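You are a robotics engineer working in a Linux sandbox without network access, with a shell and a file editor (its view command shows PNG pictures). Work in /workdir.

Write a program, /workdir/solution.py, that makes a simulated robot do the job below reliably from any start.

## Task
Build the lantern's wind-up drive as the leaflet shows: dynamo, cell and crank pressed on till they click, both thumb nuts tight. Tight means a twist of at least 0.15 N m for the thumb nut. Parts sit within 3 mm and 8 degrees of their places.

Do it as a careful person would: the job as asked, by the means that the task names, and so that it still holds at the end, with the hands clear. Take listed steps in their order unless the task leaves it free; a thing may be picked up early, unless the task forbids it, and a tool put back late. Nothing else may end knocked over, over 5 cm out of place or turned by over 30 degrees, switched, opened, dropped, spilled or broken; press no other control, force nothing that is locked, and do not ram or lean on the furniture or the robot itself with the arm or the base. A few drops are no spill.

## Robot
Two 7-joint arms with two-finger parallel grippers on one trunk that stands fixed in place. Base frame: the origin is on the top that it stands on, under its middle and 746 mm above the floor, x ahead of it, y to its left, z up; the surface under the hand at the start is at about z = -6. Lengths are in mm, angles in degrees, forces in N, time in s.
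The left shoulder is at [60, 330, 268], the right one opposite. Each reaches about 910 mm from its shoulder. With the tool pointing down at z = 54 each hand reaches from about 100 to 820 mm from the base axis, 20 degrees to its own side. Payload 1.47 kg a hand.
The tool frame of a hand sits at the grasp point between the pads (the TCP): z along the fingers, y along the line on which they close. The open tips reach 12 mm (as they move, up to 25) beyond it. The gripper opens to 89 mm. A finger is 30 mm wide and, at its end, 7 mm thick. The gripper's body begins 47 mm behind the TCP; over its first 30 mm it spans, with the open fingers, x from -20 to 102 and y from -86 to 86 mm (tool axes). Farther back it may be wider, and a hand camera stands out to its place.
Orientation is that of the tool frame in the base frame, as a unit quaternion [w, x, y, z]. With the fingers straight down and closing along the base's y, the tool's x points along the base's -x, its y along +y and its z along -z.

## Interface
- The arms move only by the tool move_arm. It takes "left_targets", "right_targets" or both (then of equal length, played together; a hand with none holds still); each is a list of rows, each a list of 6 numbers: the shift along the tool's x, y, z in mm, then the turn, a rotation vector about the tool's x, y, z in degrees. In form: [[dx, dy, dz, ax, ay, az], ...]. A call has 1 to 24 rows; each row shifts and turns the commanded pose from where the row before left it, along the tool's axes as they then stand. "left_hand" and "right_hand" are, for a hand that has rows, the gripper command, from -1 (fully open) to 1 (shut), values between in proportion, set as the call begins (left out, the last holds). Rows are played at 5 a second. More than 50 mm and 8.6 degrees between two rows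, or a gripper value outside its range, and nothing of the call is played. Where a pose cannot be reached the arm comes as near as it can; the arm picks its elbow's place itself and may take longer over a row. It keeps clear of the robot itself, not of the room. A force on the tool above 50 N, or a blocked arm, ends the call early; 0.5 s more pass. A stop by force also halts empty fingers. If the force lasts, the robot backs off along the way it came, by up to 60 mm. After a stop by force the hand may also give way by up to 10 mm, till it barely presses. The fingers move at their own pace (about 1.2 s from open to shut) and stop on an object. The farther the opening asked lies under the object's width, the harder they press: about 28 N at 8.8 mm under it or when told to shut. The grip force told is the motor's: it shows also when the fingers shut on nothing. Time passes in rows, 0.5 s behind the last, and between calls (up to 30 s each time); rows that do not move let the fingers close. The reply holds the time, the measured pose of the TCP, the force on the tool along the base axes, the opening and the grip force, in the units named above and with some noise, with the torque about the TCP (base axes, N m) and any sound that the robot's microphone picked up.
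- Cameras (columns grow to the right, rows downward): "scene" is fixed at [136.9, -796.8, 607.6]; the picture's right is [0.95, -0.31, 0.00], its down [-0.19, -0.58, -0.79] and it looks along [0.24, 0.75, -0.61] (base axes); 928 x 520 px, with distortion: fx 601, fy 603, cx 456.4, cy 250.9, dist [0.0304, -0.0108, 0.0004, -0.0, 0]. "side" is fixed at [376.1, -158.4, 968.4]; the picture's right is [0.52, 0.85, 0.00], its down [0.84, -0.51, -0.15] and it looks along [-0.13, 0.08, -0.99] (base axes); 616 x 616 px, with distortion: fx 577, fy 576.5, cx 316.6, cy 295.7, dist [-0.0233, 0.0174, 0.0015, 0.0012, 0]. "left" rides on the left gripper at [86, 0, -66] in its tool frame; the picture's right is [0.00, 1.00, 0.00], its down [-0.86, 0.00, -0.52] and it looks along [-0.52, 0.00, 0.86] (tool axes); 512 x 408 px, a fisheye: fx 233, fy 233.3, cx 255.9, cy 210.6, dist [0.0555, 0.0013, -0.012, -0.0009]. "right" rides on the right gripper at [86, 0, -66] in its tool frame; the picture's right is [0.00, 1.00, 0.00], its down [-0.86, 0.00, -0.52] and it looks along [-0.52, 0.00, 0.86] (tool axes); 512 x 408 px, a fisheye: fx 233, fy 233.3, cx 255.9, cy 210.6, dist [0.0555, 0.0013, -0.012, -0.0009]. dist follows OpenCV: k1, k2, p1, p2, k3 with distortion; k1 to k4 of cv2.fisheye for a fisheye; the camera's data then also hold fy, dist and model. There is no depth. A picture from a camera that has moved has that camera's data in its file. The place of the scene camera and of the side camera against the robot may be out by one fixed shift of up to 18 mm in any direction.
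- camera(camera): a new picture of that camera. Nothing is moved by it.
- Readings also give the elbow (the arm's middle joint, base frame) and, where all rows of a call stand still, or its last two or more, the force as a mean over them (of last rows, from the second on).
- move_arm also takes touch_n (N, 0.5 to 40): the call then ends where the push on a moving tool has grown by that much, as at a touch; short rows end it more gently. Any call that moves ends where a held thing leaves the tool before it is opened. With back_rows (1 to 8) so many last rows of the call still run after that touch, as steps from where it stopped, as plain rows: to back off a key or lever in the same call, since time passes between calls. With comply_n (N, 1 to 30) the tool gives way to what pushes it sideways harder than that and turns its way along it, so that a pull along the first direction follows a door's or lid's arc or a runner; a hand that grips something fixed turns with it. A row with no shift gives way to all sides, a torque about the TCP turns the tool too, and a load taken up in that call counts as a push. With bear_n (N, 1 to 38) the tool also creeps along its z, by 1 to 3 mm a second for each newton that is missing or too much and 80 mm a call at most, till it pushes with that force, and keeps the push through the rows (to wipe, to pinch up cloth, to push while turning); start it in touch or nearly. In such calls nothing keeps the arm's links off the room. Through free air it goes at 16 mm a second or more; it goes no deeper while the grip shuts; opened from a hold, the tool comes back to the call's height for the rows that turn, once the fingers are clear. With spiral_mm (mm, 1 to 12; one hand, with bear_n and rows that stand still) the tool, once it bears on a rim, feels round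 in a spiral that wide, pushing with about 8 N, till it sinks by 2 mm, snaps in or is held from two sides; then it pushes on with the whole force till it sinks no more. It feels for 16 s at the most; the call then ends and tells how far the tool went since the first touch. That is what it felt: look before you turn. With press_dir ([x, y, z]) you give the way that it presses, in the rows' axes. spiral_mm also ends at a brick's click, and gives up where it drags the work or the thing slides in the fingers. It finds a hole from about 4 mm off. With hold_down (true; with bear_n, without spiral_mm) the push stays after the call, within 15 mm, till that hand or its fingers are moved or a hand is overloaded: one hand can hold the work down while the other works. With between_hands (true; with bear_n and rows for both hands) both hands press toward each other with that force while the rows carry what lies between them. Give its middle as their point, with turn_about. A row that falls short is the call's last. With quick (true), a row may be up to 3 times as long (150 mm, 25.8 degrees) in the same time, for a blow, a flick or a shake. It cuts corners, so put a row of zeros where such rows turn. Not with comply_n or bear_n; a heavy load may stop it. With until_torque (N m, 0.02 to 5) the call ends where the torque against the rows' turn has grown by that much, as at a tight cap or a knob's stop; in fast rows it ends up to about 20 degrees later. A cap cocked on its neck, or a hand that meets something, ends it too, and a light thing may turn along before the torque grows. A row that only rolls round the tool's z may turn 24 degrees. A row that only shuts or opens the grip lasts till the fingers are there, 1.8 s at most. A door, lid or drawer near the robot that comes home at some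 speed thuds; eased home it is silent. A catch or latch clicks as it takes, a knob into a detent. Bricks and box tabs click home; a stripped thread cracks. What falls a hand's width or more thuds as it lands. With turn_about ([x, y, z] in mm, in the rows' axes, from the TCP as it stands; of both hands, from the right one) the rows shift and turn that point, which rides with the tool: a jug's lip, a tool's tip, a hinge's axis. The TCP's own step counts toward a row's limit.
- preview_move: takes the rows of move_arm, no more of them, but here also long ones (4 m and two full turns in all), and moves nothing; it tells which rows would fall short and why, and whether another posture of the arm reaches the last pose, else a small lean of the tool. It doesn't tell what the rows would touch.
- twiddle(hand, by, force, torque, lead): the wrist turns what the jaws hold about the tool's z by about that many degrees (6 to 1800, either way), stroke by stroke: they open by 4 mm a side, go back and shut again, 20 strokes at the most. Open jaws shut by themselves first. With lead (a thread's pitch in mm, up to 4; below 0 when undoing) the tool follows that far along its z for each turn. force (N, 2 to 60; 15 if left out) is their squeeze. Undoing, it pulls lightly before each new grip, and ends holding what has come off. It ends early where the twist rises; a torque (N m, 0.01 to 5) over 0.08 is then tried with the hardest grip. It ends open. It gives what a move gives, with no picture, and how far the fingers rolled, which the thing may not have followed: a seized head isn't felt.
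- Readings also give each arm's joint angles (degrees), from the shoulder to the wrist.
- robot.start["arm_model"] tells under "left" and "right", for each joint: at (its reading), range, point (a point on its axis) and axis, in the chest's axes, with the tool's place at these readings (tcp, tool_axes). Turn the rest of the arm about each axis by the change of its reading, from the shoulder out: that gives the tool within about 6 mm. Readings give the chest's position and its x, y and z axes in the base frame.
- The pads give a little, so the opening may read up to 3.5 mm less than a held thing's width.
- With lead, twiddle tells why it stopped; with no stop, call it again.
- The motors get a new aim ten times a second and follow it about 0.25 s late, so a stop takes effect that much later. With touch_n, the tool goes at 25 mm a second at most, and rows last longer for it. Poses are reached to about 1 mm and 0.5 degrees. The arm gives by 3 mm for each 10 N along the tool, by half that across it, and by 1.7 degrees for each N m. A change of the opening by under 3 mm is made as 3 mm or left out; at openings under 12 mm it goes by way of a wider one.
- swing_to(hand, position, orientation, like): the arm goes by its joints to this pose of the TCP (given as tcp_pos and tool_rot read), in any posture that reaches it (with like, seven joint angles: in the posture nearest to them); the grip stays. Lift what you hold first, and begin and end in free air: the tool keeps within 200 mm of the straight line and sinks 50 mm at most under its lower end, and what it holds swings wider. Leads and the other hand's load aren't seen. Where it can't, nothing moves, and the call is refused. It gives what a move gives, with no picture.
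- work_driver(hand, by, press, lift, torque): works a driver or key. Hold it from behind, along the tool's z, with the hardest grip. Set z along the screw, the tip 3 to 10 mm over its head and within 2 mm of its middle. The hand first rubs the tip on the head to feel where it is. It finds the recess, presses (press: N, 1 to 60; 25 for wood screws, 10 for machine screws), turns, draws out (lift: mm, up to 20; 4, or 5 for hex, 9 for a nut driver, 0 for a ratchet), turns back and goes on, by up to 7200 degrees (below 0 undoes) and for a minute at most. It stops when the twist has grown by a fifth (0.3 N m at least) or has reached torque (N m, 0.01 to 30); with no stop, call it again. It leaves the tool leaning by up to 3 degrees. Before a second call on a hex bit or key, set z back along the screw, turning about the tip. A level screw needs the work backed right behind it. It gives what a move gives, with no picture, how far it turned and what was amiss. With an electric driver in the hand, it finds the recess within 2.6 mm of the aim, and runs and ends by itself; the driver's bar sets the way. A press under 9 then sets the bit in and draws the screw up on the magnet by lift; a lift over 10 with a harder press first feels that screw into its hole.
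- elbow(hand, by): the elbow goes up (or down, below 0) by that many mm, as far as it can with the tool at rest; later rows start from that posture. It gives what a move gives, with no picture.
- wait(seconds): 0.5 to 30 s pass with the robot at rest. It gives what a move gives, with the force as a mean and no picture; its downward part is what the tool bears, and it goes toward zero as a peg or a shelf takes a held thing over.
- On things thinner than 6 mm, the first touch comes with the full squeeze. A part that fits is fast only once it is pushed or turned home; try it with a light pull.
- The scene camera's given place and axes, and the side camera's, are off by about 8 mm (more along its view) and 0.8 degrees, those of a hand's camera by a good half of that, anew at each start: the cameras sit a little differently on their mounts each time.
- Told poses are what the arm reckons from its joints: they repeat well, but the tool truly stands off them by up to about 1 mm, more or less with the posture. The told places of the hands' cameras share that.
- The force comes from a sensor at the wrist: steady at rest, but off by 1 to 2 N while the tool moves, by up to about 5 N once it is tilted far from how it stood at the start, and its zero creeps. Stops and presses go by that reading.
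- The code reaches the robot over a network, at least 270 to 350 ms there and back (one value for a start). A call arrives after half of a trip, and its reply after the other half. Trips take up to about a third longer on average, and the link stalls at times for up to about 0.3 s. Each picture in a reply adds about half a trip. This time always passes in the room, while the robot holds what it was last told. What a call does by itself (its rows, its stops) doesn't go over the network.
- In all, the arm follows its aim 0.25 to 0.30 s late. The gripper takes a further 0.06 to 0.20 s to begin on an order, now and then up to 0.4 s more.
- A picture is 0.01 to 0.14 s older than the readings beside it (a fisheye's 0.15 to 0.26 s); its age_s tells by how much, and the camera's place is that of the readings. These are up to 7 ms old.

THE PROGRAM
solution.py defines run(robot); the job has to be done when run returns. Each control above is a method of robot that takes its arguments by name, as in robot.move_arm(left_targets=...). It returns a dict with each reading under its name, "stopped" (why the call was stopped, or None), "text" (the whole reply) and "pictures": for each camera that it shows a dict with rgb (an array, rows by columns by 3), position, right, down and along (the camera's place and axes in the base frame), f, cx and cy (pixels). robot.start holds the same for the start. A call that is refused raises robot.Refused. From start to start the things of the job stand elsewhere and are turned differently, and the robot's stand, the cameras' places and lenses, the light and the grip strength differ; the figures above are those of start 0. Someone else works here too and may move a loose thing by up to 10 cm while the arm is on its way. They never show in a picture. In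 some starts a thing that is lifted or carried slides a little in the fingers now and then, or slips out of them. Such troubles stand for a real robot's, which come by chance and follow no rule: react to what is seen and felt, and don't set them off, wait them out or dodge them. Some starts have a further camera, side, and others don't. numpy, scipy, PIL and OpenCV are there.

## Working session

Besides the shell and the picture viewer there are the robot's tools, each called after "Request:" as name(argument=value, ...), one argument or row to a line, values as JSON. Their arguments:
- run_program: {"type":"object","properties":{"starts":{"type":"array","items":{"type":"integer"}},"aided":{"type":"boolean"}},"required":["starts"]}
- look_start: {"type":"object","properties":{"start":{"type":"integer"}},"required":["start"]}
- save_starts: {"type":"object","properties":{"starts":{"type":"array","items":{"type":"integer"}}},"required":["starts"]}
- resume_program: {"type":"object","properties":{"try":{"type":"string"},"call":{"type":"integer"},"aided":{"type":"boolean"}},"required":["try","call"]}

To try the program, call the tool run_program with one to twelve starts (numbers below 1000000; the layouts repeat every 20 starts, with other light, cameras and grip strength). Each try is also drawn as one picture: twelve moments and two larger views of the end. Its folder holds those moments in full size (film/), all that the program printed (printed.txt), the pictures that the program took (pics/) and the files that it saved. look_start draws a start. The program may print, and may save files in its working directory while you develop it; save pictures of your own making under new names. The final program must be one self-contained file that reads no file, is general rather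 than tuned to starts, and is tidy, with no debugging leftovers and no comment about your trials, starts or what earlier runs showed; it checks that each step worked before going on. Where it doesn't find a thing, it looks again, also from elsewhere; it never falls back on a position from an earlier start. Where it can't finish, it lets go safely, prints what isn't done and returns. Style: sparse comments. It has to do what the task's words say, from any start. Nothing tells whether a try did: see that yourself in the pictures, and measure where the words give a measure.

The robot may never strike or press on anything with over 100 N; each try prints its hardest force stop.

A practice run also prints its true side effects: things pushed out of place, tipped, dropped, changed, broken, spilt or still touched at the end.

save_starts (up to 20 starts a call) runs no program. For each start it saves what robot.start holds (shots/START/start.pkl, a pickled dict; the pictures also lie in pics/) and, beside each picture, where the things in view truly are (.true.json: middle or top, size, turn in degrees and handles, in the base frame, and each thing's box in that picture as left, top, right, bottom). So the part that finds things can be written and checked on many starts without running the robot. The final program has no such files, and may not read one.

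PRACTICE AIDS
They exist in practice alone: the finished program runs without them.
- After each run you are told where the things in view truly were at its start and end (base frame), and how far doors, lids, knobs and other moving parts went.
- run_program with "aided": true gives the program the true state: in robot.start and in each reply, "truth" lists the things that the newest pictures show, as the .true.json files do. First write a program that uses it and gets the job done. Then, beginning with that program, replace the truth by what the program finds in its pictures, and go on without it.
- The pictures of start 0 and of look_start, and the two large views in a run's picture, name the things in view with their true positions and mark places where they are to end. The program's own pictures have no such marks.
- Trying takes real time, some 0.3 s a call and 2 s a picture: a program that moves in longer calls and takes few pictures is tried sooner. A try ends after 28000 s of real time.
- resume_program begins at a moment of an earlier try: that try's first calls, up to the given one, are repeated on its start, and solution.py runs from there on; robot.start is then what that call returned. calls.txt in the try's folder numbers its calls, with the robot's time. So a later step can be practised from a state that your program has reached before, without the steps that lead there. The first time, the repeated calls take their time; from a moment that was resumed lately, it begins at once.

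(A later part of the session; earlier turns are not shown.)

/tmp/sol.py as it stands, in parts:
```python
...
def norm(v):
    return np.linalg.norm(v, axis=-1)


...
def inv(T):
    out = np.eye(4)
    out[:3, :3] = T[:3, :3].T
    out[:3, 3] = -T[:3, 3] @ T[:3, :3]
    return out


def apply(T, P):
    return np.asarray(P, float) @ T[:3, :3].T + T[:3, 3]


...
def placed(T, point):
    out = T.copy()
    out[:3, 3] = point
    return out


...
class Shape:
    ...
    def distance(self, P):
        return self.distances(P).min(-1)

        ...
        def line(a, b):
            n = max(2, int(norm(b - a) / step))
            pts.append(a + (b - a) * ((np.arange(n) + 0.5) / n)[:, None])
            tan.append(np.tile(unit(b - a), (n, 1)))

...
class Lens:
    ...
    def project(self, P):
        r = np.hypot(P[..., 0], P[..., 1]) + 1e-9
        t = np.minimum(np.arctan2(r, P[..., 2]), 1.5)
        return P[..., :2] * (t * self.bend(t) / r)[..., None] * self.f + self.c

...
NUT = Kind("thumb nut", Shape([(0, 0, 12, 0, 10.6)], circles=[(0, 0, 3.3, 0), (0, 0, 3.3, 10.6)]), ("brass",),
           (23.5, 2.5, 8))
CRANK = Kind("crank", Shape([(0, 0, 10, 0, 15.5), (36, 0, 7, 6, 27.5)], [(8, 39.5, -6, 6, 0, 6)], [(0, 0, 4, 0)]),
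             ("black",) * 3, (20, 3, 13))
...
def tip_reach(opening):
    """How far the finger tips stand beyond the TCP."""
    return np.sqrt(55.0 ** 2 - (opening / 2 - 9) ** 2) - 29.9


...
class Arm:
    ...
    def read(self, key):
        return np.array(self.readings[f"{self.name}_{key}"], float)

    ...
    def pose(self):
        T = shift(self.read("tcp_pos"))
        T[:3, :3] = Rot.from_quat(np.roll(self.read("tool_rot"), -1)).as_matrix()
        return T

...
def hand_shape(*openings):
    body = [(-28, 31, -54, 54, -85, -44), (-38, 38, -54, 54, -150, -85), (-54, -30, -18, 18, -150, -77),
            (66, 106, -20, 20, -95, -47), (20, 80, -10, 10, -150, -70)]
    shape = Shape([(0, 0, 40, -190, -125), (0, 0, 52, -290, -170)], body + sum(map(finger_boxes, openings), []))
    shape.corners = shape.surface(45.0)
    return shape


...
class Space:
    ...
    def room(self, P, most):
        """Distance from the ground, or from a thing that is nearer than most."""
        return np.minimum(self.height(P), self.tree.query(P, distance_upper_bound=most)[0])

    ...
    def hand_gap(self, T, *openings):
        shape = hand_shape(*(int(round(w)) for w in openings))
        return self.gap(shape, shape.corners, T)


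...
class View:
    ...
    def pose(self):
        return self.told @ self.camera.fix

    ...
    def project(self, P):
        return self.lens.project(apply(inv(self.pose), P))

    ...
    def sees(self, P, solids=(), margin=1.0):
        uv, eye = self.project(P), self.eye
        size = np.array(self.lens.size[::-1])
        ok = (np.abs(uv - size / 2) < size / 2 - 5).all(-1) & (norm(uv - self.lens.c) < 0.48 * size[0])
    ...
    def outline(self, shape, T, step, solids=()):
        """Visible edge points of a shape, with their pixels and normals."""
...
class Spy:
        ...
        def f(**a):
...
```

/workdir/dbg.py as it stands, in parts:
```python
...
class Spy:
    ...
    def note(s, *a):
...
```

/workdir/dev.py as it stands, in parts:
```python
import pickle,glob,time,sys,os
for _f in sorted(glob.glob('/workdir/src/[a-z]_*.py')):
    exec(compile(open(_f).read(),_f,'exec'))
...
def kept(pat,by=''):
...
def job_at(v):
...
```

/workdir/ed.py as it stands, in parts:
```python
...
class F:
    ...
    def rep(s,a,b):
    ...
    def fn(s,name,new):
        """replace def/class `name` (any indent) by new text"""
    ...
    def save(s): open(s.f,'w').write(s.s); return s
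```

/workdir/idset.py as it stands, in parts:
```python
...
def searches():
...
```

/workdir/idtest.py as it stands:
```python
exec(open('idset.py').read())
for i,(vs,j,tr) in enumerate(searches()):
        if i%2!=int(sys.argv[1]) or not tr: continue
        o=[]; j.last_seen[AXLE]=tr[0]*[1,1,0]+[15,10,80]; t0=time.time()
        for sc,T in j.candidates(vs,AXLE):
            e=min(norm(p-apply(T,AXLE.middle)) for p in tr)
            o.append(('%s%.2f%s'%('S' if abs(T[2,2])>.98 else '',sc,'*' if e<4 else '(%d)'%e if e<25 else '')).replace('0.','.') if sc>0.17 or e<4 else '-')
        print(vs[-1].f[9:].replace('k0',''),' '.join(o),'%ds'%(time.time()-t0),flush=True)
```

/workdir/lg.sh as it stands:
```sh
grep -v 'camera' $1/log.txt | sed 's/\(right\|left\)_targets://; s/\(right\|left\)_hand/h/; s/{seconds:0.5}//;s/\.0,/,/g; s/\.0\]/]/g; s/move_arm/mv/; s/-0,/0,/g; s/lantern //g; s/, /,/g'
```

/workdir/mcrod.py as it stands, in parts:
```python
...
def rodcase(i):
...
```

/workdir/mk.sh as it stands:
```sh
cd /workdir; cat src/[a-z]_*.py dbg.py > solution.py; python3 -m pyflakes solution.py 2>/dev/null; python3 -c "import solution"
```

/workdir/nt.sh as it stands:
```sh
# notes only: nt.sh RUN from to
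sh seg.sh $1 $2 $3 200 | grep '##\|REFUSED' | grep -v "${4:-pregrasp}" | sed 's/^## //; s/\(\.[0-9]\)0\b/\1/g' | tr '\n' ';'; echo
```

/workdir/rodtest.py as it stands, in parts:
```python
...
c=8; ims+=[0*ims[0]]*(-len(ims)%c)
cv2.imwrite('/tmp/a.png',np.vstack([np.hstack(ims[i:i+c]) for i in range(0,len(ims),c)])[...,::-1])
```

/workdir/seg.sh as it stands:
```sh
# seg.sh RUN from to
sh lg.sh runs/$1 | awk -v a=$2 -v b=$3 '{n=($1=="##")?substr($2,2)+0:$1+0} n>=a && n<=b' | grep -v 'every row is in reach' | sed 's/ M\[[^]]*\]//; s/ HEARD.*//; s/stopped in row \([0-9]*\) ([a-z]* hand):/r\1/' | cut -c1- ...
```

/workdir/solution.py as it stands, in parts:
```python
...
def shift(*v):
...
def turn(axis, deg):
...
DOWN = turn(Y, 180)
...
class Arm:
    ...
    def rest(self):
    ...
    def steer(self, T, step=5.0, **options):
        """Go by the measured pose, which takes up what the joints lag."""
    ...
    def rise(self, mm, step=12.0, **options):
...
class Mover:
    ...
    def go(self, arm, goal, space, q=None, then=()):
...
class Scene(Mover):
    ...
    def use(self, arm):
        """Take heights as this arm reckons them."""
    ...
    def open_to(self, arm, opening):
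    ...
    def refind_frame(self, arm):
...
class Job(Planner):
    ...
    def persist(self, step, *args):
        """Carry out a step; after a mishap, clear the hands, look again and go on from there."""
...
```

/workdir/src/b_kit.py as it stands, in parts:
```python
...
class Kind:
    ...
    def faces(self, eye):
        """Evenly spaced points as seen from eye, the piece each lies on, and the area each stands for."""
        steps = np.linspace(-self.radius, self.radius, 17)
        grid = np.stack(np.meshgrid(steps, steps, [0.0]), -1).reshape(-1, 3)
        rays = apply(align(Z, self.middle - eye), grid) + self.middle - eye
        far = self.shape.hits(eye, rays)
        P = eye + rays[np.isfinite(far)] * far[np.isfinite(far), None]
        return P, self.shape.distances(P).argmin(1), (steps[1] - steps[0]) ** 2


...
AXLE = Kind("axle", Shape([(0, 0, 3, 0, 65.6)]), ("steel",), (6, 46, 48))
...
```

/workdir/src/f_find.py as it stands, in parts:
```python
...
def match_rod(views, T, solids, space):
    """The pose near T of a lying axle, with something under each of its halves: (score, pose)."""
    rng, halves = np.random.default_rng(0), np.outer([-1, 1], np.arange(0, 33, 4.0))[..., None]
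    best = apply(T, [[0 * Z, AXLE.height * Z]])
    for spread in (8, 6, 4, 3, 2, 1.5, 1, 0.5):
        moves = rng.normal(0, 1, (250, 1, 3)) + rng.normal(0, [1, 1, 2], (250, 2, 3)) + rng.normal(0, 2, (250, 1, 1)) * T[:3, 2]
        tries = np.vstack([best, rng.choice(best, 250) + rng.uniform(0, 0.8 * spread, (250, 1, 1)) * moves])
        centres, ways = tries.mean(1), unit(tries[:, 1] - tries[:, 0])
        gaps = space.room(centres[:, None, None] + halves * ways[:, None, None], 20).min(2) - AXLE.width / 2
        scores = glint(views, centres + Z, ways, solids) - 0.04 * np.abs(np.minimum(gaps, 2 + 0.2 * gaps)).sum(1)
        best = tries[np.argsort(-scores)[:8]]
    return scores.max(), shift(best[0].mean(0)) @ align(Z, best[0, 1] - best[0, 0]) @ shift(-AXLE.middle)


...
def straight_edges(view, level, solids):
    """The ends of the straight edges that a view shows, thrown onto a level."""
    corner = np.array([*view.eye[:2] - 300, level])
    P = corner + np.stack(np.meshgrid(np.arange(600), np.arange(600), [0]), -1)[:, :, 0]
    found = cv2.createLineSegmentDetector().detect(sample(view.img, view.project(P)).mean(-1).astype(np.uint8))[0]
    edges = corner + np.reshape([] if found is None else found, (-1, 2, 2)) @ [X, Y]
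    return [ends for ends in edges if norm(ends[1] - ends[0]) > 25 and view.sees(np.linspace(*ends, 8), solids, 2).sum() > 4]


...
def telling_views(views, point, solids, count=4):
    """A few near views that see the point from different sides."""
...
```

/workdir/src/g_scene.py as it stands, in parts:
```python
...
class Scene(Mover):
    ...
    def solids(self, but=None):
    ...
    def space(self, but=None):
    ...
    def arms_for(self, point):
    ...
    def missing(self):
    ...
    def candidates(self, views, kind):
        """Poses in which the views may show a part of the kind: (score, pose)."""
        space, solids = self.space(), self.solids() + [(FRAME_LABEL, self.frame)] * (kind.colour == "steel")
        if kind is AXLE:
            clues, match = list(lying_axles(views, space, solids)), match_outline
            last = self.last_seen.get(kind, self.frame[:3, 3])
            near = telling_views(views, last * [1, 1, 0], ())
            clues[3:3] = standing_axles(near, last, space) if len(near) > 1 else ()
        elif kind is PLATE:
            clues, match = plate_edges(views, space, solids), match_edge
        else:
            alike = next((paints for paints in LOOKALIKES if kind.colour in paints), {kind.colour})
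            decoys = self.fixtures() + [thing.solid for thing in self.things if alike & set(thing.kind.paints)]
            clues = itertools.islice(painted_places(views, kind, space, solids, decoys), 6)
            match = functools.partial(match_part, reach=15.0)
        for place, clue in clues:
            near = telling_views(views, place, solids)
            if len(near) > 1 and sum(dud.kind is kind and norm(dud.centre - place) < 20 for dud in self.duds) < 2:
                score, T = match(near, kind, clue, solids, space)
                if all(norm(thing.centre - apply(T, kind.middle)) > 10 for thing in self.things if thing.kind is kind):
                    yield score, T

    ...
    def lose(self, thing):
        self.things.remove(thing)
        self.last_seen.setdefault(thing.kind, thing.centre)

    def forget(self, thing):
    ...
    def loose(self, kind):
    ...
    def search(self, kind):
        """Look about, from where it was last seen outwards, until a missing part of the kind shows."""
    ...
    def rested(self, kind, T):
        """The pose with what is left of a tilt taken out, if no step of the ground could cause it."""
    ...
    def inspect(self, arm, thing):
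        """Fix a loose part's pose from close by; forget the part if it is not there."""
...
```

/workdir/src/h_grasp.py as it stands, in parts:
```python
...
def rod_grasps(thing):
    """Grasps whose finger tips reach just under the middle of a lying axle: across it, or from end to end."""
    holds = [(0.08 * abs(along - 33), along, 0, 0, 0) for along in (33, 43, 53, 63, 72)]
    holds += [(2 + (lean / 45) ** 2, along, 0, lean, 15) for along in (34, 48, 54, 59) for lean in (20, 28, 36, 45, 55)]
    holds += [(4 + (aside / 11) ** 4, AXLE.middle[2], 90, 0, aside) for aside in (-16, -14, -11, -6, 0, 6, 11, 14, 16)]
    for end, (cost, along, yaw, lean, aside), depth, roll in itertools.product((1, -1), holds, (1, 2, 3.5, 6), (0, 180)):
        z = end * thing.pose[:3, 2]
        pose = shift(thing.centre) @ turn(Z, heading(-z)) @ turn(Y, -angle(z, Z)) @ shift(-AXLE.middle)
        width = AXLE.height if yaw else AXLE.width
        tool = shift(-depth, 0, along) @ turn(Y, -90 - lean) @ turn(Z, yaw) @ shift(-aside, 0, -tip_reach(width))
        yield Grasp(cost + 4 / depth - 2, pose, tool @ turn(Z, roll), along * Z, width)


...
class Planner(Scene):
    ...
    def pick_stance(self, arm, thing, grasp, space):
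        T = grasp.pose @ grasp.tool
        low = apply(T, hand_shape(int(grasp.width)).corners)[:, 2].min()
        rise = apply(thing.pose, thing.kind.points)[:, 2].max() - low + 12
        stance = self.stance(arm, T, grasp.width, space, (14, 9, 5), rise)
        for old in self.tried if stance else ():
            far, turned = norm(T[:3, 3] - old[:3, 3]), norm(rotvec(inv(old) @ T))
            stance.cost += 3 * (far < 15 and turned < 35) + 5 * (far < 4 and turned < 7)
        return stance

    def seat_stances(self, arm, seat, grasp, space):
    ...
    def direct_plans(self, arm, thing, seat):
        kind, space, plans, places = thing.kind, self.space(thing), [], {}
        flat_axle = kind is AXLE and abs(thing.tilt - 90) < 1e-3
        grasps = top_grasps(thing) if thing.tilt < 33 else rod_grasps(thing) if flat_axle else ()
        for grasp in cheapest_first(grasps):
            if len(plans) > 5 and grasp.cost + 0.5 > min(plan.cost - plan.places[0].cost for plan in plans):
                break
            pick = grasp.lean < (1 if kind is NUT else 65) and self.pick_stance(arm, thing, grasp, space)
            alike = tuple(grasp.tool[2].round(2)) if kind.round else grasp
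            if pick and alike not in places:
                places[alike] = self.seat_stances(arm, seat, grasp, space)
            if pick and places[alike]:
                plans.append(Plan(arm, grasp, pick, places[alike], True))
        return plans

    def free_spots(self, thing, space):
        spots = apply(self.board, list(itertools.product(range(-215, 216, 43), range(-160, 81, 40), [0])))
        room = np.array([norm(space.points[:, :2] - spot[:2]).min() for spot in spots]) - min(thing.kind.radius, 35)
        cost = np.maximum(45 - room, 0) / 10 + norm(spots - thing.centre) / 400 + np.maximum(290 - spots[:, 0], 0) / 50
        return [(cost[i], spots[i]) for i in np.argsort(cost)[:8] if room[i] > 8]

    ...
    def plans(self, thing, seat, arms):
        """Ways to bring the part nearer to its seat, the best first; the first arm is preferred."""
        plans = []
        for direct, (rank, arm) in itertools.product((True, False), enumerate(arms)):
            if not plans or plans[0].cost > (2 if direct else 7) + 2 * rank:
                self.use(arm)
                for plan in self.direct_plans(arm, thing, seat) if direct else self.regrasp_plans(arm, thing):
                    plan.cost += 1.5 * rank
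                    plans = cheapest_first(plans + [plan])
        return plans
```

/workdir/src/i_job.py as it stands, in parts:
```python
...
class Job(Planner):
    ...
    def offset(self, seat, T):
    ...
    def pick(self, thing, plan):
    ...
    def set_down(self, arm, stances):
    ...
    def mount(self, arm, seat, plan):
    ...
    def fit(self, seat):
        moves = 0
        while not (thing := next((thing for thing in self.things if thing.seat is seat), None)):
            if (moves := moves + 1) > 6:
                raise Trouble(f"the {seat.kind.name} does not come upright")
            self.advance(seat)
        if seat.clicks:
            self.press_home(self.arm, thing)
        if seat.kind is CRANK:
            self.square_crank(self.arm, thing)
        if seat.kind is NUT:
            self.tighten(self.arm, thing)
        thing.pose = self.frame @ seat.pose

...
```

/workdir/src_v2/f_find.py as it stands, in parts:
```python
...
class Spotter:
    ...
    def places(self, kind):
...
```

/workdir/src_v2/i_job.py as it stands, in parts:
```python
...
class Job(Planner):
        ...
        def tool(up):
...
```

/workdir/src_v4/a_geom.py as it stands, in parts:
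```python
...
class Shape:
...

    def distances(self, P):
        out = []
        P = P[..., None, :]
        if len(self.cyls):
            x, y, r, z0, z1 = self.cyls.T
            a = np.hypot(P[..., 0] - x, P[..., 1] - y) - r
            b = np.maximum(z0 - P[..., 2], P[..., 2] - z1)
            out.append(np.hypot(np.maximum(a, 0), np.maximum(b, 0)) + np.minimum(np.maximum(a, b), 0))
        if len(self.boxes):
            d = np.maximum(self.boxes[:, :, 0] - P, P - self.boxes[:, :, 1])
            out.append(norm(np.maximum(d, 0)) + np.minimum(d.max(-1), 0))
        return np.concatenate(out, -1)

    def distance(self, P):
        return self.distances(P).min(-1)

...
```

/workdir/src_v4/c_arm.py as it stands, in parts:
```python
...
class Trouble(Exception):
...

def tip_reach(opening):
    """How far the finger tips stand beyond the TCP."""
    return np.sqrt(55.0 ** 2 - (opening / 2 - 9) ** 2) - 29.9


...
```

```bash
cd /workdir && for n in 682 793 817 841 865; do sh seg.sh 014_start21 $((n-1)) $n 260 | grep -v '##'; grep "^$n " $(find runs/014_start21 -name log.txt) | grep -o 'F\[[^]]*\] M\[[^]]*\]'; done; cat > /tmp/s.py <<'EOF'
exec(open('/workdir/dev.py').read())
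L=open(glob.glob('/workdir/runs/014_start21/**/log.txt',recursive=True)[0]).read()
for n in (682,793,817,841,865):
    v=next(kept(f'014_start21/k{n-2:04d}')); j=job_at(v)
    p=eval(re.search(rf'^{n} .*? p(\[[^\]]*\])',L,re.M).group(1)); T=placed(v.tool,p); o=v.d['opening']
    t=j.loose(CRANK)[0]; sh=hand_shape(round(o))
    for name,P in (('others',j.space(t).points),('crank',apply(t.pose,CRANK.points))):
        Q=apply(inv(T),P); d=sh.distance(Q); i=d.argmin()
        print(n,name,o,round(d[i],1),'x',Q[i,0].round(1),'y-half',(abs(Q[i,1])-o/2).round(1),'z-tip',(Q[i,2]-tip_reach(o)).round(1),'at',apply(inv(j.frame),P[i]).round(), 'ground',round(j.space(t).hand_gap(T,o)[1],1))
EOF
python3 - < /tmp/s.py
```

```text
681 r mv {touch_n:5,[0.9,-1.3,8.5,0.1,0.1,-0.1]} t1759.3 p[332.5,-206.3,65.7] F[0,-0.8,0.8] o25.2 g0.1 
682 r mv {touch_n:5,[5.8,-0.2,30.5,0.1,0,-0.1]} t1761.4 p[332.6,-206.2,46.9] F[-0.2,-0.7,0.9] o25.2 g0.1 r6 TOUCH
F[-0.2,-0.7,0.9] M[0.11,0.0,0.01]
792 l mv {touch_n:5,[0.8,-2.2,7.7,-0.4,0.1,-0.3]} t2094.9 p[321.9,-207.1,66] F[-0.5,-0.6,-0.9] o24.4 g0.0 
793 l mv {touch_n:5,[5.9,0.4,30.6,0.3,-0.1,0.1]} t2097.3 p[321.2,-208.2,44.1] F[-1,-0.6,-0.5] o24.4 g0.5 r7 TOUCH
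F[-1.0,-0.6,-0.5] M[0.12,-0.14,0.03]
816 l mv {touch_n:5,[2,0.2,6.9,-0.2,0.3,0.1]} t2173.9 p[325.4,-208.1,66.8] F[-0.2,-0.7,-1.2] o25.6 g0.0 
817 l mv {touch_n:5,[5.5,-0.3,30.9,0.1,-0.1,0.2]} t2176.2 p[324.7,-207.3,43.8] F[-0.3,-1.1,-1] o25.6 g0.1 r7 TOUCH
F[-0.3,-1.1,-1.0] M[0.16,-0.08,0.02]
840 l mv {touch_n:5,[2.7,0.7,7.4,-0.4,-0.1,0.4]} t2253.3 p[329.8,-206.3,66.6] F[-0.3,-0.2,-0.9] o24.8 g0.1 
841 l mv {touch_n:5,[10.6,-1,28.3,-0.1,0.1,-0]} t2255.6 p[329.1,-207.9,47.4] F[-0.2,-0.6,-0.7] o24.8 g0.0 r7 TOUCH
F[-0.2,-0.6,-0.7] M[0.09,-0.07,0.02]
864 l mv {touch_n:5,[2.1,-0.6,8.7,0.1,-0.2,0.2]} t2331.3 p[324.5,-207.8,66.8] F[-0.3,-0.5,-0.9] o28.8 g0.1 
865 l mv {touch_n:5,[4.3,-1.4,31,-0.2,0.2,-0.3]} t2333.8 p[325.6,-208.2,41.7] F[-0.2,-2.1,0.2] o28.4 g0.0 r7 TOUCH
F[-0.2,-2.1,0.2] M[0.23,-0.04,0.03]
682 others 25.2 -3.0 x 10.0 y-half 43.9 z-tip -50.0 at [102.  -0.  64.] ground 13.5
682 crank 25.2 1.9 x -1.5 y-half -2.0 z-tip -1.0 at [149.  17.  18.] ground 13.5
793 others 24.4 -1.3 x 12.4 y-half 45.5 z-tip -56.6 at [102. -15.  66.] ground 10.5
793 crank 24.4 -0.7 x -12.5 y-half 0.5 z-tip -2.4 at [150.  16.  18.] ground 10.5
817 others 25.6 -3.1 x 11.3 y-half 44.1 z-tip -50.1 at [102. -12.  61.] ground 9.9
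817 crank 25.6 2.6 x -9.4 y-half -2.4 z-tip -2.9 at [170.  13.  17.] ground 9.9
841 others 24.8 -3.1 x 10.1 y-half 44.0 z-tip -56.4 at [102. -12.  66.] ground 12.3
841 crank 24.8 1.7 x -0.1 y-half -1.6 z-tip 0.3 at [150.  14.  17.] ground 12.3
865 others 28.8 -3.1 x 9.4 y-half 44.0 z-tip -50.3 at [102.  -9.  61.] ground 7.5
865 crank 28.8 4.5 x -9.3 y-half -4.4 z-tip -4.6 at [150.  15.  18.] ground 7.5
```

```bash
cd /workdir && cp solution.py /tmp/solution_v4.py && cat > exp5.py <<'EOF'


def build(self):
    self.persist(self.survey)
    arm = self.arms['right']; self.use(arm)
    for o, pts in ((11, [(0, d) for d in (9, 12, 16, 20, 24, 28, 33, 38, 44, 50, 58)] + [(x, d) for d in (14, 30, 44) for x in (8, 11, 14, 17)] + [(-21, 20), (-25, 20)]),
                   (30, [(0, d) for d in (12, 20, 28, 36, 44, 50, 56)]), (72, [(0, d) for d in (12, 20, 28, 33, 38, 44, 50)] + [(x, 25) for x in (8, 11, 14)] + [(0, -6), (0, -14), (0, -25)])):
        self.open_to(arm, o)
        for i, (x, d) in enumerate(pts):
            R = self.frame @ shift(90, 0, 76) @ turn(Z, 90) @ DOWN
            T = R @ shift(-(x + 3 * np.sign(x)), -(arm.opening / 2 + d + (3 * np.sign(d) if x == 0 else 0)), -tip_reach(arm.opening))
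            if i == 0: self.go(arm, shift(0, 0, 10) @ T, self.space())
            arm.steer(shift(0, 0, 5) @ T, 10)
            hit = arm.steer(shift(0, 0, -68.5) @ T, 3, touch_n=3)
            arm.rest()
            Q = apply(inv(arm.pose), R[:3, 3])
            self.robot.note('profile', o, x, d, bool(hit), Q[0], Q[1] - arm.opening / 2, Q[2] - tip_reach(arm.opening))
            arm.steer(shift(0, 0, 5) @ T, 15)
        arm.rise(40); self.refind_frame(arm)
Job.build = build
EOF
cat src/[a-z]_*.py dbg.py exp5.py > solution.py && python3 -c "import solution"
```

```text
(no output)
```

Request:
run_program(
  starts=[3],
  aided=true,
)

```text
start 3: the program ran to its end; ended at 691 s after 327 calls; force stops 1, the hardest at 50 N; side effects: none; picture: runs/015_start3/film.png
truly, at the start (base frame, mm): axle middle [233.0, 134.0, 38.0], turned -92.0 degrees; axle middle [231.0, 89.0, 38.0], turned -92.0 degrees; axle middle [229.0, 44.0, 38.0], turned -92.0 degrees; yellow gear middle [341.0, 153.0, 14.0], turned 132.0 degrees; blue gear middle [248.0, 198.0, 10.0], turned 180.0 degrees; white gear middle [491.0, -348.0, 24.0], turned -168.0 degrees; top plate middle [222.0, -106.0, 19.0], turned -92.0 degrees; dynamo middle [178.0, -80.0, 21.0], turned -154.0 degrees; storage cell middle [421.0, 195.0, 5.0], turned 29.0 degrees; thumb nut middle [220.0, -315.0, 10.0], turned 126.0 degrees; thumb nut middle [267.0, 28.0, 10.0], turned -9.0 degrees; lantern crank middle [328.0, -319.0, 13.0], turned 154.0 degrees; leaflet middle [592.0, -97.0, 137.0], turned -92.0 degrees; lantern drive frame middle [363.0, -87.0, 43.0], turned -92.0 degrees; project board middle [428.0, -90.0, 10.0], turned -92.0 degrees
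truly, at the end (base frame, mm): axle middle [233.0, 134.0, 38.0], turned -92.0 degrees; axle middle [231.0, 89.0, 38.0], turned -92.0 degrees; axle middle [229.0, 44.0, 38.0], turned -92.0 degrees; yellow gear middle [341.0, 153.0, 14.0], turned 132.0 degrees; blue gear middle [248.0, 198.0, 10.0], turned 180.0 degrees; white gear middle [491.0, -348.0, 24.0], turned -168.0 degrees; top plate middle [223.0, -106.0, 19.0], turned -92.0 degrees; dynamo middle [178.0, -80.0, 21.0], turned -154.0 degrees; storage cell middle [421.0, 195.0, 5.0], turned 29.0 degrees; thumb nut middle [220.0, -315.0, 10.0], turned 126.0 degrees; thumb nut middle [267.0, 28.0, 10.0], turned -9.0 degrees; lantern crank middle [328.0, -319.0, 13.0], turned 154.0 degrees
Done: the drive is built, its three press fits have clicked and both nuts are tight.
calls 327 cpu 47 clock 691.2
```

```bash
cd /workdir && sh nt.sh 015_start3 70 400 | sed 's/@[0-9]* profile //g'; grep -n -i 'force' $(find runs/015_start3 -name log.txt) | cut -c1-300; sh mk.sh
```

```text
@76 level right True -1.9;@77 board 0.41 [0.4,0.18,0.0] -0.32;@77 identify yellow gear 0.71 [[339.6,154.15,13.67],1.49];@77 identify blue gear 0.81 [[247.16,197.47,11.06],13.09];@77 identify white gear 0.89 [[490.86,-346.04,24.28],1.5];@77 identify cell 0.67 [[420.69,195.27,4.37],90.9];@77 identify thumb nut 0.77 [[266.54,28.84,9.88],2.59];@77 identify thumb nut 0.72 [[219.93,-314.55,10.64],3.91];@77 identify dynamo 0.3 [[176.04,-80.5,20.49],4.01];@77 identify crank 0.55 [[327.62,-318.28,13.29],93.85];11 0 9 True -0.17 12.59 -6.99;11 0 12 True 0.33 15.31 -7.25;11 0 16 True -0.32 18.82 -21.38;11 0 20 True 0.62 22.7 -46.02;11 0 24 True 0.32 26.71 -49.99;11 0 28 True 0.83 30.48 -54.57;11 0 33 True 0.04 35.96 -56.36;11 0 38 True 0.41 40.59 -58.21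;11 0 44 True 0.23 46.73 -60.03;11 0 50 True 0.72 53.37 -63.29;11 0 58 False -0.21 60.76 -69.83;11 8 14 True 10.51 13.64 -13.92;11 11 14 True 14.13 14.08 -14.32;11 14 14 True 16.74 14.22 -14.82;11 17 14 True 20.23 13.89 -55.02;11 8 30 True 10.77 29.74 -64.5;11 11 30 False 14.22 30.42 -67.32;11 14 30 False 17.32 30.31 -67.32;11 17 30 False 19.2 29.94 -67.92;11 8 44 False 11.05 44.42 -68.16;11 11 44 False 14.39 43.91 -67.5;11 14 44 False 17.58 43.35 -68.09;11 17 44 False 19.12 43.43 -67.4;11 -21 20 False -24.1 19.98 -69.42;11 -25 20 False -27.67 19.99 -67.47;@207 frame 0.55 [-0.06,-1.25] -0.65;30 0 12 True 1.38 14.73 -7.17;30 0 20 True 0.43 23.08 -46.47;30 0 28 True 0.47 31.47 -55.19;30 0 36 True 0.92 39.19 -59.44;30 0 44 True 0.2 46.23 -63.59;30 0 50 False -0.42 52.74 -68.47;30 0 56 False 1.33 58.59 -67.67;@249 frame 0.54 [0.01,-0.15] 0.06;72 0 12 True -0.89 14.68 -7.14;72 0 20 True 1.25 23.19 -46.68;72 0 28 True -0.28 30.1 -54.56;72 0 33 True 0.15 35.17 -59.97;72 0 38 True -0.85 40.4 -66.42;72 0 44 False 0.33 47.16 -68.16;72 0 50 False -0.52 53.51 -68.93;72 8 25 True 11.43 25.18 -60.23;72 11 25 False 14.18 25.09 -67.31;72 14 25 False 16.44 24.7 -69.92;72 0 -6 True 0.43 -9.89 -63.93;72 0 -14 True -0.04 -16.96 -63.83;72 0 -25 True -0.22 -28.28 -34.03;@321 frame 0.56 [-0.29,-1.74] -1.12;
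144:123 r move_arm {touch_n:3,right_targets:[0.2,-0.3,35.3,-0.1,0.2,0.0]} t263.6 p[357.4,-228.2,45.5] F[-0.2,-0.3,0.4] M[0.05,0.03,0.02] o10.8 g0.0 q[21,-7,-2,160,0,26,-159] stops so far: 1, the hardest at 50 N | stopped in row 12 (right hand): the force on the tool passed its limit at 50 N (the rea
```

```bash
cd /workdir && grep -n -i 'force' $(find runs/015_start3 -name log.txt) | cut -c250-700; cat > /tmp/e.py <<'EOF'
from ed import F
F('d_plan.py').fn('finger_boxes','''
def finger_boxes(opening):
    """Pads, their backs and the links, from their half width, thickness and span behind the tip."""
    half, tip, boxes = opening / 2, tip_reach(opening), []
    for x, y, z0, z1 in ((15, 7, 40, 0), (11, 14.3, 40, 7), (16, 20, 95, 33), (8, 28, 95, 46), (8, 60 - 0.4 * half, 95, 55)):
        boxes += [(-x, x, half, half + y, tip - z0, tip - z1), (-x, x, -half - y, -half, tip - z0, tip - z1)]
    return boxes
''')
EOF
python3 - < /tmp/e.py
(OMP_NUM_THREADS=1 timeout 570 python3 plantest.py 0,1,2,3,4,5,6,7,8,9 0 > /tmp/o1 2>&1 &); OMP_NUM_THREADS=1 timeout 570 python3 plantest.py 10,11,12,13,14,15,16,17,18,19 0 > /tmp/o2 2>&1; sleep 5; cat /tmp/o1 /tmp/o2
```

```text
force on the tool passed its limit at 50 N (the readings are from after the stop); the commanded pose is now the measured one
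0 cel rR27(12,65,25); whi rd4(20,20,0); nut rR8(30,30,0); cra rR9(66,13,11) 44s
1 dyn rd7(20,20,0); cel rR24(16,63,17); nut rR7(10,10,0); cra rR26(0,0,90) rR11(45,34,11) 103s
2 dyn lR9(26,38,0); cel rR9(45,37,8); nut rR12(35,18,39); cra rR18(10,65,22) 115s
3 cel lR8(33,57,0); nut rR9(20,20,0); cra rR10(10,69,11) ld6(20,20,0) 55s
4 dyn rd6(17,10,0); cel lR11(20,62,8); cra rR12(66,34,11) 68s
5 cel lR9(33,57,0); nut rR8(20,20,0); cra lR25(10,68,32) 54s
6 cel lR13(20,62,8); cra lR11(57,22,11) 49s
7 cel lR9(33,57,0); cra rR12(33,35,22) 39s
10 cel rR10(33,57,0); cra rR9(66,13,11) 44s
11 cel rR12(20,70,0); cra lR10(10,64,11) 44s
12 cel lR8(33,57,0); whi rd5(30,30,0); cra rR12(45,29,11) 36s
13 cel lR16(23,62,8); axl ld4(30,30,0); axl ld4(20,20,0); axl ld4(20,20,0); cra rR10(57,22,11) 54s
14 dyn rR12(20,56,12); cel lR9(57,33,0); whi ld5(9,10,0); nut rR11(0,5,39); cra rR27(0,0,90) rR11(57,22,11) 109s
15 cel lR17(35,57,0); whi ld6(12,10,0); cra lR16(10,69,22) 74s
16 cel rR26(10,10,90) rR8(33,57,0); nut rR9(30,30,0); cra rR22(20,38,32) 67s
17 cel rR17(20,62,8); nut rR8(20,20,0); cra rR14(45,35,22) 54s
18 cel rR13(33,57,0); cra lR11(57,22,11) 56s
```

```bash
cd /workdir && sed 's#/workdir/src/#/workdir/src_v4/#' dev.py > /tmp/dev4.py && sed 's#/workdir/dev.py#/tmp/dev4.py#' plantest.py > /tmp/plantest4.py && cp /tmp/plantest4.py pt4.py; (OMP_NUM_THREADS=1 timeout 570 python3 pt4.py 0,1,2,5,14,15,16,17 0 > /tmp/o1 2>&1 &); OMP_NUM_THREADS=1 timeout 500 python3 -m cProfile -s tottime plantest.py 8,9,19 0 2>&1 | head -24 | cut -c1-150; sleep 100; cat /tmp/o1; rm pt4.py
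```

```text
8 cel lR14(10,72,8); cra rR12(0,68,22) 59s
9 cel lR12(20,70,0); cra rR10(10,69,11) 67s
19 dyn lR12(35,45,12); cel lR9(20,70,0); nut rR12(12,51,39); cra rR10(57,22,11) 87s
         30886453 function calls (30808195 primitive calls) in 219.076 seconds

   Ordered by: internal time

   ncalls  tottime  percall  cumtime  percall filename:lineno(function)
  1775222  105.561    0.000  105.561    0.000 {method 'reduce' of 'numpy.ufunc' objects}
   243806   39.636    0.000  122.130    0.001 a_geom.py:113(distances)
    14872   19.858    0.001   84.308    0.006 d_plan.py:70(room)
   452880   11.728    0.000   11.830    0.000 a_geom.py:59(apply)
    43290    9.025    0.000   98.429    0.002 d_plan.py:79(gap)
   496988    4.754    0.000   30.155    0.000 _linalg.py:2623(norm)
    60318    3.685    0.000    3.852    0.000 c_arm.py:43(forward)
    22250    1.883    0.000    4.548    0.000 d_plan.py:39(ball_gap)
     5936    1.395    0.000   88.033    0.015 h_grasp.py:65(slanted_grasps)
   108951    0.996    0.000    1.371    0.000 _index_tricks_impl.py:344(__getitem__)
    42113    0.944    0.000    3.449    0.000 a_geom.py:73(rotvec)
    13217    0.795    0.000    9.731    0.001 c_arm.py:52(solve)
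   439618    0.733    0.000    0.995    0.000 _twodim_base_impl.py:176(eye)
    81568    0.720    0.000    1.224    0.000 function_base.py:26(linspace)
    42207    0.713    0.000    1.394    0.000 numeric.py:2373(isclose)
    56233    0.655    0.000    2.199    0.000 numeric.py:1556(cross)
0 cel rR27(12,65,25); whi rd4(20,20,0); nut rR8(30,30,0); cra rR9(66,13,11) 42s
1 dyn rd7(20,20,0); cel rR22(16,63,17); nut rR7(10,10,0); cra rR26(0,0,90) rR11(45,34,11) 103s
2 dyn lR9(26,38,0); cel rR9(57,33,0); nut rR12(35,18,39); cra rR17(10,65,22) 93s
5 cel lR8(33,57,0); nut rR8(20,20,0); cra lR25(10,68,32) 41s
```

```bash
cd /workdir && pkill -f pt4.py; grep -n "distances(" src/*.py; cat > /tmp/e.py <<'EOF'
from ed import F
a=F('a_geom.py')
a.fn('distances','''
    def distances(self, P):
        """Signed distances of the points, a row for each piece."""
        P = np.reshape(P, (-1, 1, 3)).T.copy()
        x, y, r, z0, z1 = self.cyls.T[..., None]
        low, high = self.boxes.T.copy()[..., None]
        beyond = np.array([np.hypot(P[0] - x, P[1] - y) - r, np.maximum(z0 - P[2], P[2] - z1)]), np.maximum(low - P, P - high)
        return np.vstack([np.sqrt((np.maximum(d, 0) ** 2).sum(0)) + np.minimum(d.max(0), 0) for d in beyond])
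''')
a.rep('return self.distances(P).min(-1)','return self.distances(P).min(0).reshape(P.shape[:-1])')
F('b_kit.py').rep('self.shape.distances(P).argmin(1)','self.shape.distances(P).argmin(0)')
EOF
python3 - < /tmp/e.py; (OMP_NUM_THREADS=1 timeout 300 python3 mcrod.py 27 31 > /tmp/o1 2>&1 &);  OMP_NUM_THREADS=1 timeout 500 python3 -m cProfile -s tottime plantest.py 8,9,19 0 2>&1 | head -16 | cut -c1-150; cat /tmp/o1; cat > /tmp/s.py <<'EOF'
exec(open('/workdir/mcrod.py').read())
j,t,seat=rodcase(8)
p=j.plans(t,seat,j.arms_for(t.centre))[0]; t.pose=j.rested(AXLE,p.places[0].tool@inv(p.grasp.tool)); print(t.tilt, j.frame[:3,3])
sp=j.space(t)
for arm in j.arms.values():
  for g in rod_grasps(t):
    if g.lean<65 and g.point[2]==59 and 0.9<sp.hand_gap(g.pose@g.tool,6)[1]<1.1:
        s=j.pick_stance(arm,t,g,sp); print(arm.name,round(g.lean),g.tool[2,0].round(1),s and round(s.cost,1),[round(x.cost,1) for x in j.seat_stances(arm,seat,g,sp)[:3]])
EOF
python3 - < /tmp/s.py
```

```text
src/a_geom.py:113:    def distances(self, P):
src/a_geom.py:127:        return self.distances(P).min(-1)
src/b_kit.py:49:        return P, self.shape.distances(P).argmin(1), (steps[1] - steps[0]) ** 2
8 cel lR14(10,72,8); cra rR12(0,68,22) 27s
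9 cel lR12(20,70,0); cra rR10(10,69,11) 31s
19 dyn lR12(35,45,12); cel lR9(20,70,0); nut rR12(12,51,39); cra rR10(57,22,11) 39s
         35263292 function calls (35185036 primitive calls) in 99.744 seconds

   Ordered by: internal time

   ncalls  tottime  percall  cumtime  percall filename:lineno(function)
  2264294   18.280    0.000   18.280    0.000 {method 'reduce' of 'numpy.ufunc' objects}
    14872   17.944    0.001   26.459    0.002 d_plan.py:70(room)
   243806   16.628    0.000   22.487    0.000 a_geom.py:113(distances)
   452880   10.582    0.000   10.667    0.000 a_geom.py:59(apply)
    43290    8.425    0.000   43.446    0.001 d_plan.py:79(gap)
    60318    3.344    0.000    3.497    0.000 c_arm.py:43(forward)
    22250    1.774    0.000    4.313    0.000 d_plan.py:39(ball_gap)
     5936    1.131    0.000   29.312    0.005 h_grasp.py:65(slanted_grasps)
27 seat2 [  0. -16.   9.] NOPLAN 15s
28 seat1 [-133.  -43.    3.] lD6(36,54,s59,w6,c0.8) 5s
29 seat1 [-221.  -83.    3.] lD6(36,54,s59,w6,c0.8) 4s
30 seat3 [ -5. -38.   9.] NOPLAN 13s
90.00010346358715 [291.  -4.   6.]
left 62 0.9 None [np.float64(1.8), np.float64(3.3), np.float64(3.7)]
left 62 -0.9 None []
left 54 0.8 None [np.float64(0.9), np.float64(2.4), np.float64(2.7)]
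left 54 -0.8 None []
left 45 -0.7 None [np.float64(0.7), np.float64(0.7), np.float64(0.9)]
left 35 -0.6 None [np.float64(0.1), np.float64(0.3), np.float64(0.4)]
left 62 0.9 None [np.float64(1.8), np.float64(3.3), np.float64(3.7)]
left 62 -0.9 None []
left 54 0.8 None [np.float64(0.9), np.float64(2.4), np.float64(2.7)]
left 54 -0.8 None []
left 45 -0.7 None [np.float64(0.7), np.float64(0.7), np.float64(0.9)]
left 35 -0.6 None [np.float64(0.1), np.float64(0.3), np.float64(0.4)]
right 62 0.9 None [np.float64(1.1), np.float64(3.3), np.float64(3.9)]
right 62 -0.9 None []
right 54 0.8 None [np.float64(0.5), np.float64(2.0), np.float64(3.0)]
right 54 -0.8 None []
right 45 -0.7 None [np.float64(0.4), np.float64(0.8), np.float64(0.8)]
right 35 -0.6 None [np.float64(0.3), np.float64(0.4), np.float64(0.4)]
right 62 0.9 None [np.float64(1.1), np.float64(3.3), np.float64(3.9)]
right 62 -0.9 None []
right 54 0.8 None [np.float64(0.5), np.float64(2.0), np.float64(3.0)]
right 54 -0.8 None []
right 45 -0.7 None [np.float64(0.4), np.float64(0.8), np.float64(0.8)]
right 35 -0.6 None [np.float64(0.3), np.float64(0.4), np.float64(0.4)]
```

```bash
cd /workdir && cat > /tmp/e.py <<'EOF'
from ed import F
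h=F('h_grasp.py')
h.rep('(1, 2, 3.5, 6), (0, 180)','(0.8, 1.7, 3.5, 6), (0, 180)')
h.rep('for along in (33, 43, 53, 63, 72)]','for along in (33, 43, 53, 63, 70, 75)]')
h.rep('for along in (34, 48, 54, 59) for lean in (20, 28, 36, 45, 55)]','for along in (34, 48, 54, 59) for lean in (10, 20, 28, 36, 45, 55)]')
h.rep('space, (14, 9, 5), rise)','space, (14, 9, 5, 3) if thing.kind is AXLE else (14, 9, 5), rise)')
h.rep('abs(thing.tilt - 90) < 1e-3','abs(thing.tilt - 90) < 0.02')
h.rep('''        return [(cost[i], spots[i])''','''        cost += 5 * (norm(spots - thing.centre) < 50) * (thing.kind is AXLE)
        return [(cost[i], spots[i])''')
EOF
python3 - < /tmp/e.py; (OMP_NUM_THREADS=1 timeout 560 python3 mcrod.py 0 60 > /tmp/o1 2>&1 &); cat > /tmp/s.py <<'EOF'
exec(open('idset.py').read())
ims=[]
for vs,j,tr in searches():
    if vs[-1].f[9:].replace('k0','') not in ('106/179','34/310','34/465','105/203'): continue
    p=tr[-1]; so=j.solids()
    for v in vs:
        c=v.project(p); k=2.0; A=np.array([[k,0,130-k*c[0]],[0,k,130-k*c[1]]]); im=cv2.warpAffine(v.d['pic']['rgb'],A,(260,260),flags=cv2.INTER_CUBIC)
        for e in straight_edges(v,j.board[2,3]+7,so):
            q=(v.project(e)@A[:,:2].T+A[:,2]).round().astype(int); cv2.line(im,tuple(q[0]),tuple(q[1]),(0,255,0),1)
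        cv2.putText(im,v.f[9:]+' '+str(v.sees(p[None]+3*Z,so)),(3,12),0,0.4,(255,255,0)); ims.append(im)
from PIL import Image
Image.fromarray(np.hstack([np.vstack(ims[i:i+3]) for i in range(0,len(ims),3)])).save('/tmp/a.png')
EOF
python3 - < /tmp/s.py
```

```text
(no output)
```

View /tmp/a.png

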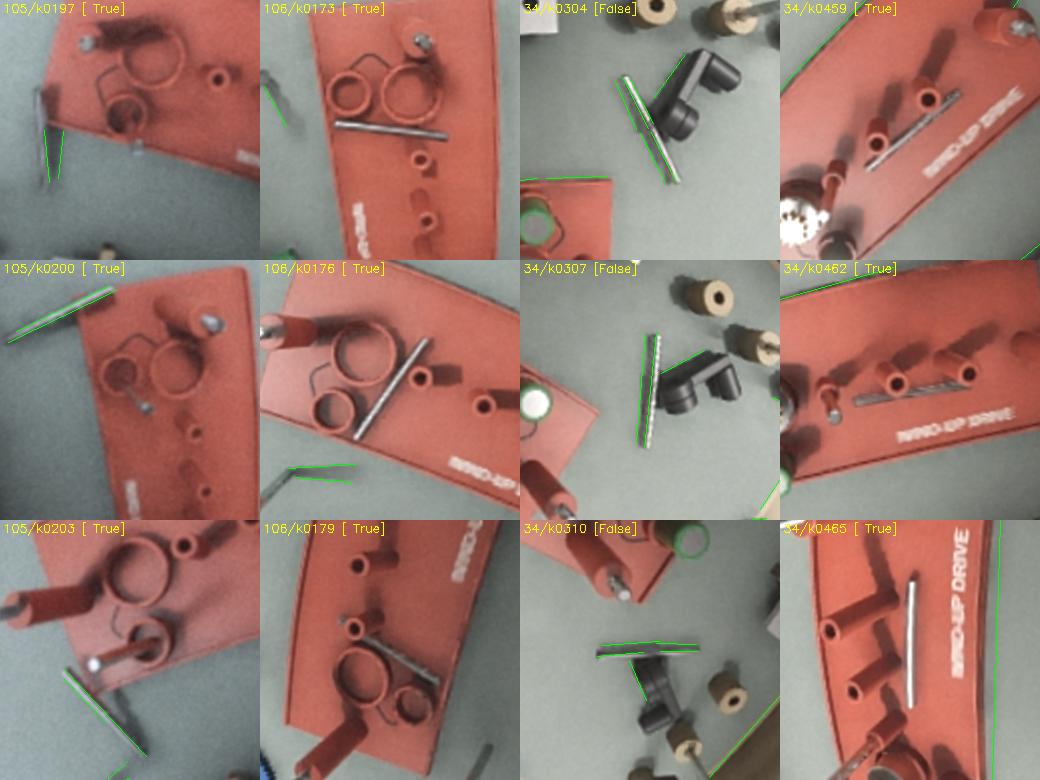

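```bash
cd /workdir && cat > /tmp/e.py <<'EOF'
from ed import F
f=F('f_find.py')
f.rep('view.sees(np.linspace(*ends, 8), solids, 2)','view.sees(np.linspace(*ends, 8), solids, 0.5)')
f.rep('''        gaps = space.room(centres[:, None, None] + halves * ways[:, None, None], 20).min(2) - AXLE.width / 2
''','''        P = centres[:, None, None] + halves * ways[:, None, None]
        gaps = np.clip(space.room(P, 20), 2, space.height(P)).min(2) - AXLE.width / 2
''')
h=F('h_grasp.py')
h.rep('itertools.product((True, False), enumerate(arms))','itertools.product((True, False) if seat else (False,), enumerate(arms))')
h.rep('"""Ways to bring the part nearer to its seat, the best first; the first arm is preferred."""','"""Ways to bring the part to the seat, or else to a free spot, the best first; the first arm is preferred."""')
j=F('i_job.py')
j.fn('advance','''
    def approach(self, thing, seat):
        """Inspect the part with the arm that is likely to take it."""
        arms = self.arms_for(thing.centre)
        self.arm = next((plan.arm for plan in self.plans(thing, seat, arms)), arms[0])
        try:
            self.inspect(self.arm, thing)
        except NoWay:
            self.arm = self.other(self.arm)
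            self.inspect(self.arm, thing)

    def carry(self, thing, seat):
        """Bring the part onto the seat, or to a free spot; returns whether it could be taken."""
        for plan in self.plans(thing, seat, [self.arm, self.other(self.arm)])[:8]:
            self.tried.append(plan.pick.tool)
            try:
                self.pick(thing, plan)
            except NoWay:
                self.robot.note('noway', plan.arm.name, plan.cost)  #dbg
                continue
            if plan.direct:
                self.mount(plan.arm, seat, plan)
            else:
                self.set_down(plan.arm, plan.places)
            return True
        return False

    def make_room(self, thing):
        """Move away a loose part that lies close beside this one."""
        def gap(other):
            return other.kind.shape.distance(apply(inv(other.pose) @ thing.pose, thing.kind.points)).min()

        for other in sorted(self.things, key=gap):
            if other is not thing and not other.seat and gap(other) < 20:
                self.approach(other, None)
                if self.carry(other, None):
                    return True
        return False

    def advance(self, seat):
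        """Bring a loose part onto the seat, or into a better position for that."""
        def aside(thing):
            return norm(self.offset(seat, thing.pose)[:2, 3])

        if seat.kind in self.missing():
            self.search(seat.kind)
        for thing in sorted(self.loose(seat.kind), key=lambda thing: (aside(thing) > 25, thing.tilt < 15)):
            self.approach(thing, seat)
            height = abs(self.offset(seat, thing.pose)[2, 3])
            slack = (5, seat.depth + 3, 15) if seat.kind is NUT else (3, 3 if seat.depth > 12 else seat.depth - 1.5, 6)
            if seat.kind is not AXLE and all(np.less([aside(thing), height, thing.tilt], slack)):
                thing.seat = seat
            if thing.seat or self.carry(thing, seat) or self.make_room(thing):
                return
            if seat.kind.colour == "steel":
                self.forget(thing)
        raise Trouble(f"no way to take hold of the {seat.kind.name}")
''')
j.rep('''raise Trouble(f"the {seat.kind.name} does not come upright")''','''raise Stuck(f"the {seat.kind.name} does not come upright")''')
F('c_arm.py').rep('''def tip_reach''','''class Stuck(Trouble):
    """Many moves have brought a part no nearer to its place."""
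    weight = 6


def tip_reach''')
F('g_scene.py').rep('''        self.things.remove(thing)
''','''        self.things = [other for other in self.things if other is not thing]
''')
EOF
python3 - < /tmp/e.py; OMP_NUM_THREADS=1 timeout 280 python3 idtest.py 0; OMP_NUM_THREADS=1 timeout 280 python3 idtest.py 1; grep -v '] [lr]D[0-9]*([^)]*) [0-9]*s' /tmp/o1; wc -l /tmp/o1
```

```text
100/115 S.54* S.32 1s
100/231 .22 - S.70* S.61* - 5s
101/162 .68* .69* S.28 S.20 - - - - 8s
102/124 .57* .37(19) .51(4) 4s
102/205 .61 S.56* S.55* 5s
103/160 S.24(13) 2s
104/121 S.50* S.33 1s
104/204 .18 - S.58* S.41* - .72* 6s
105/162 S.56* S.28(17) 1s
106/122 S.61* 1s
106/220 .39* .24 - S.28 S.28 4s
107/173 - - S.55* S.55* 3s
108/125 .42* S.30 S.24 .37* - 4s
108/205 .64* .44(7) S.28 S.25 .26 .54* .54* .41(8) 10s
109/160 S.38* 2s
110/121 S.40(6) 1s
110/222 S.53* - 1s
111/161 .73* S.28 S.24 - 3s
20/284 S.32* 1s
34/310 .21 S.25 2s
100/181 S.64* S.50* 1s
101/123 .74* .73* S.32 S.32 - - - 5s
101/204 S.66* S.66* 3s
102/165 .70* .68* S.39 S.27(23) .66(4) .69* .69* .27 8s
103/117 .50* .59 S.30 S.28 .38(14) .30 5s
103/199 .41* S.55* S.55* .24(20) 4s
104/163 .24 S.40* S.31 2s
105/117 S.44* S.23 1s
105/203 .22(11) - S.45* S.31* 3s
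106/179 .77* .80* .80* S.35 S.25 4s
107/118 - - S.64* - - 5s
107/212 - S.18 S.22 2s
108/165 .48(4) .32(9) .47(5) S.23 - .19 .30(13) 6s
109/118 .39* .39* 3s
109/202 .44* S.23 S.20 .37 .40* .57* 6s
110/171 - S.57* 2s
111/122 .76* .75* S.22 S.21 3s
111/200 .76* .75* .75* S.57* S.31(7) - 5s
25/225 .30* .43 S.25 S.24 3s
34/465 .59* .20 S.33 S.23 - 4s
3 seat2 [-158. -122.    3.] rR38(0,0,s33,w66,c-0.0) rD4(28,62,s59,w6,c0.9) 18s
4 seat2 [-191. -157.    3.] NOPLAN 9s
5 seat1 [ -78. -119.    3.] rR31(0,0,s53,w6,c-0.0) rD4(28,62,s59,w6,c0.9) 21s
8 seat2 [-105. -117.    3.] lR28(0,0,s53,w6,c-0.0) lR28(0,0,s33,w6,c-0.0) rR26(0,0,s33,w6,c0.0) rD5(36,54,s59,w6,c0.8) 30s
15 /tmp/o1
```

```bash
cd /workdir && cat > /tmp/e.py <<'EOF'
from ed import F
F('g_scene.py').rep('near = telling_views(views, place, solids)','near = telling_views(views, place, () if kind is AXLE else solids)')
EOF
python3 - < /tmp/e.py; cat > /tmp/s.py <<'EOF'
exec(open('idset.py').read())
ims=[]
for vs,j,tr in searches():
    if vs[-1].f[9:].replace('k0','') not in ('103/160','34/310','107/212'): continue
    p=tr[-1]; so=j.solids(); j.last_seen[AXLE]=p
    print(vs[-1].f,[apply(inv(j.frame),p).round() for p in tr],[(round(s,2),round(norm(apply(T,AXLE.middle)-p))) for s,T in j.candidates(vs,AXLE)])
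    for v in vs:
        c=v.project(p); k=2.0; A=np.array([[k,0,130-k*c[0]],[0,k,130-k*c[1]]]); im=cv2.warpAffine(v.d['pic']['rgb'],A,(260,260),flags=cv2.INTER_CUBIC)
        for t in j.things:
          for q in (v.outline(*t.solid,2)[1]@A[:,:2].T+A[:,2]).round().astype(int): cv2.circle(im,tuple(q),0,(0,255,255))
        cv2.circle(im,(130,130),3,(255,0,255)); ims.append(im)
from PIL import Image
Image.fromarray(np.hstack([np.vstack(ims[i:i+3]) for i in range(0,len(ims),3)])).save('/tmp/a.png')
EOF
python3 - < /tmp/s.py
```

```text
013_start103/k0160 [array([-162., -134.,   46.])] [(np.float64(0.24), 13)]
013_start107/k0212 [array([-65., -18.,  15.]), array([-150., -119.,   33.])] [(np.float64(0.73), 134), (np.float64(0.13), 116), (np.float64(0.49), 1), (np.float64(0.23), 14)]
014_start34/k0310 [array([-127.,  -77.,    2.])] [(np.float64(0.48), 3), (np.float64(0.55), 216), (np.float64(0.21), 35), (np.float64(0.25), 62), (np.float64(0.08), 230)]
```

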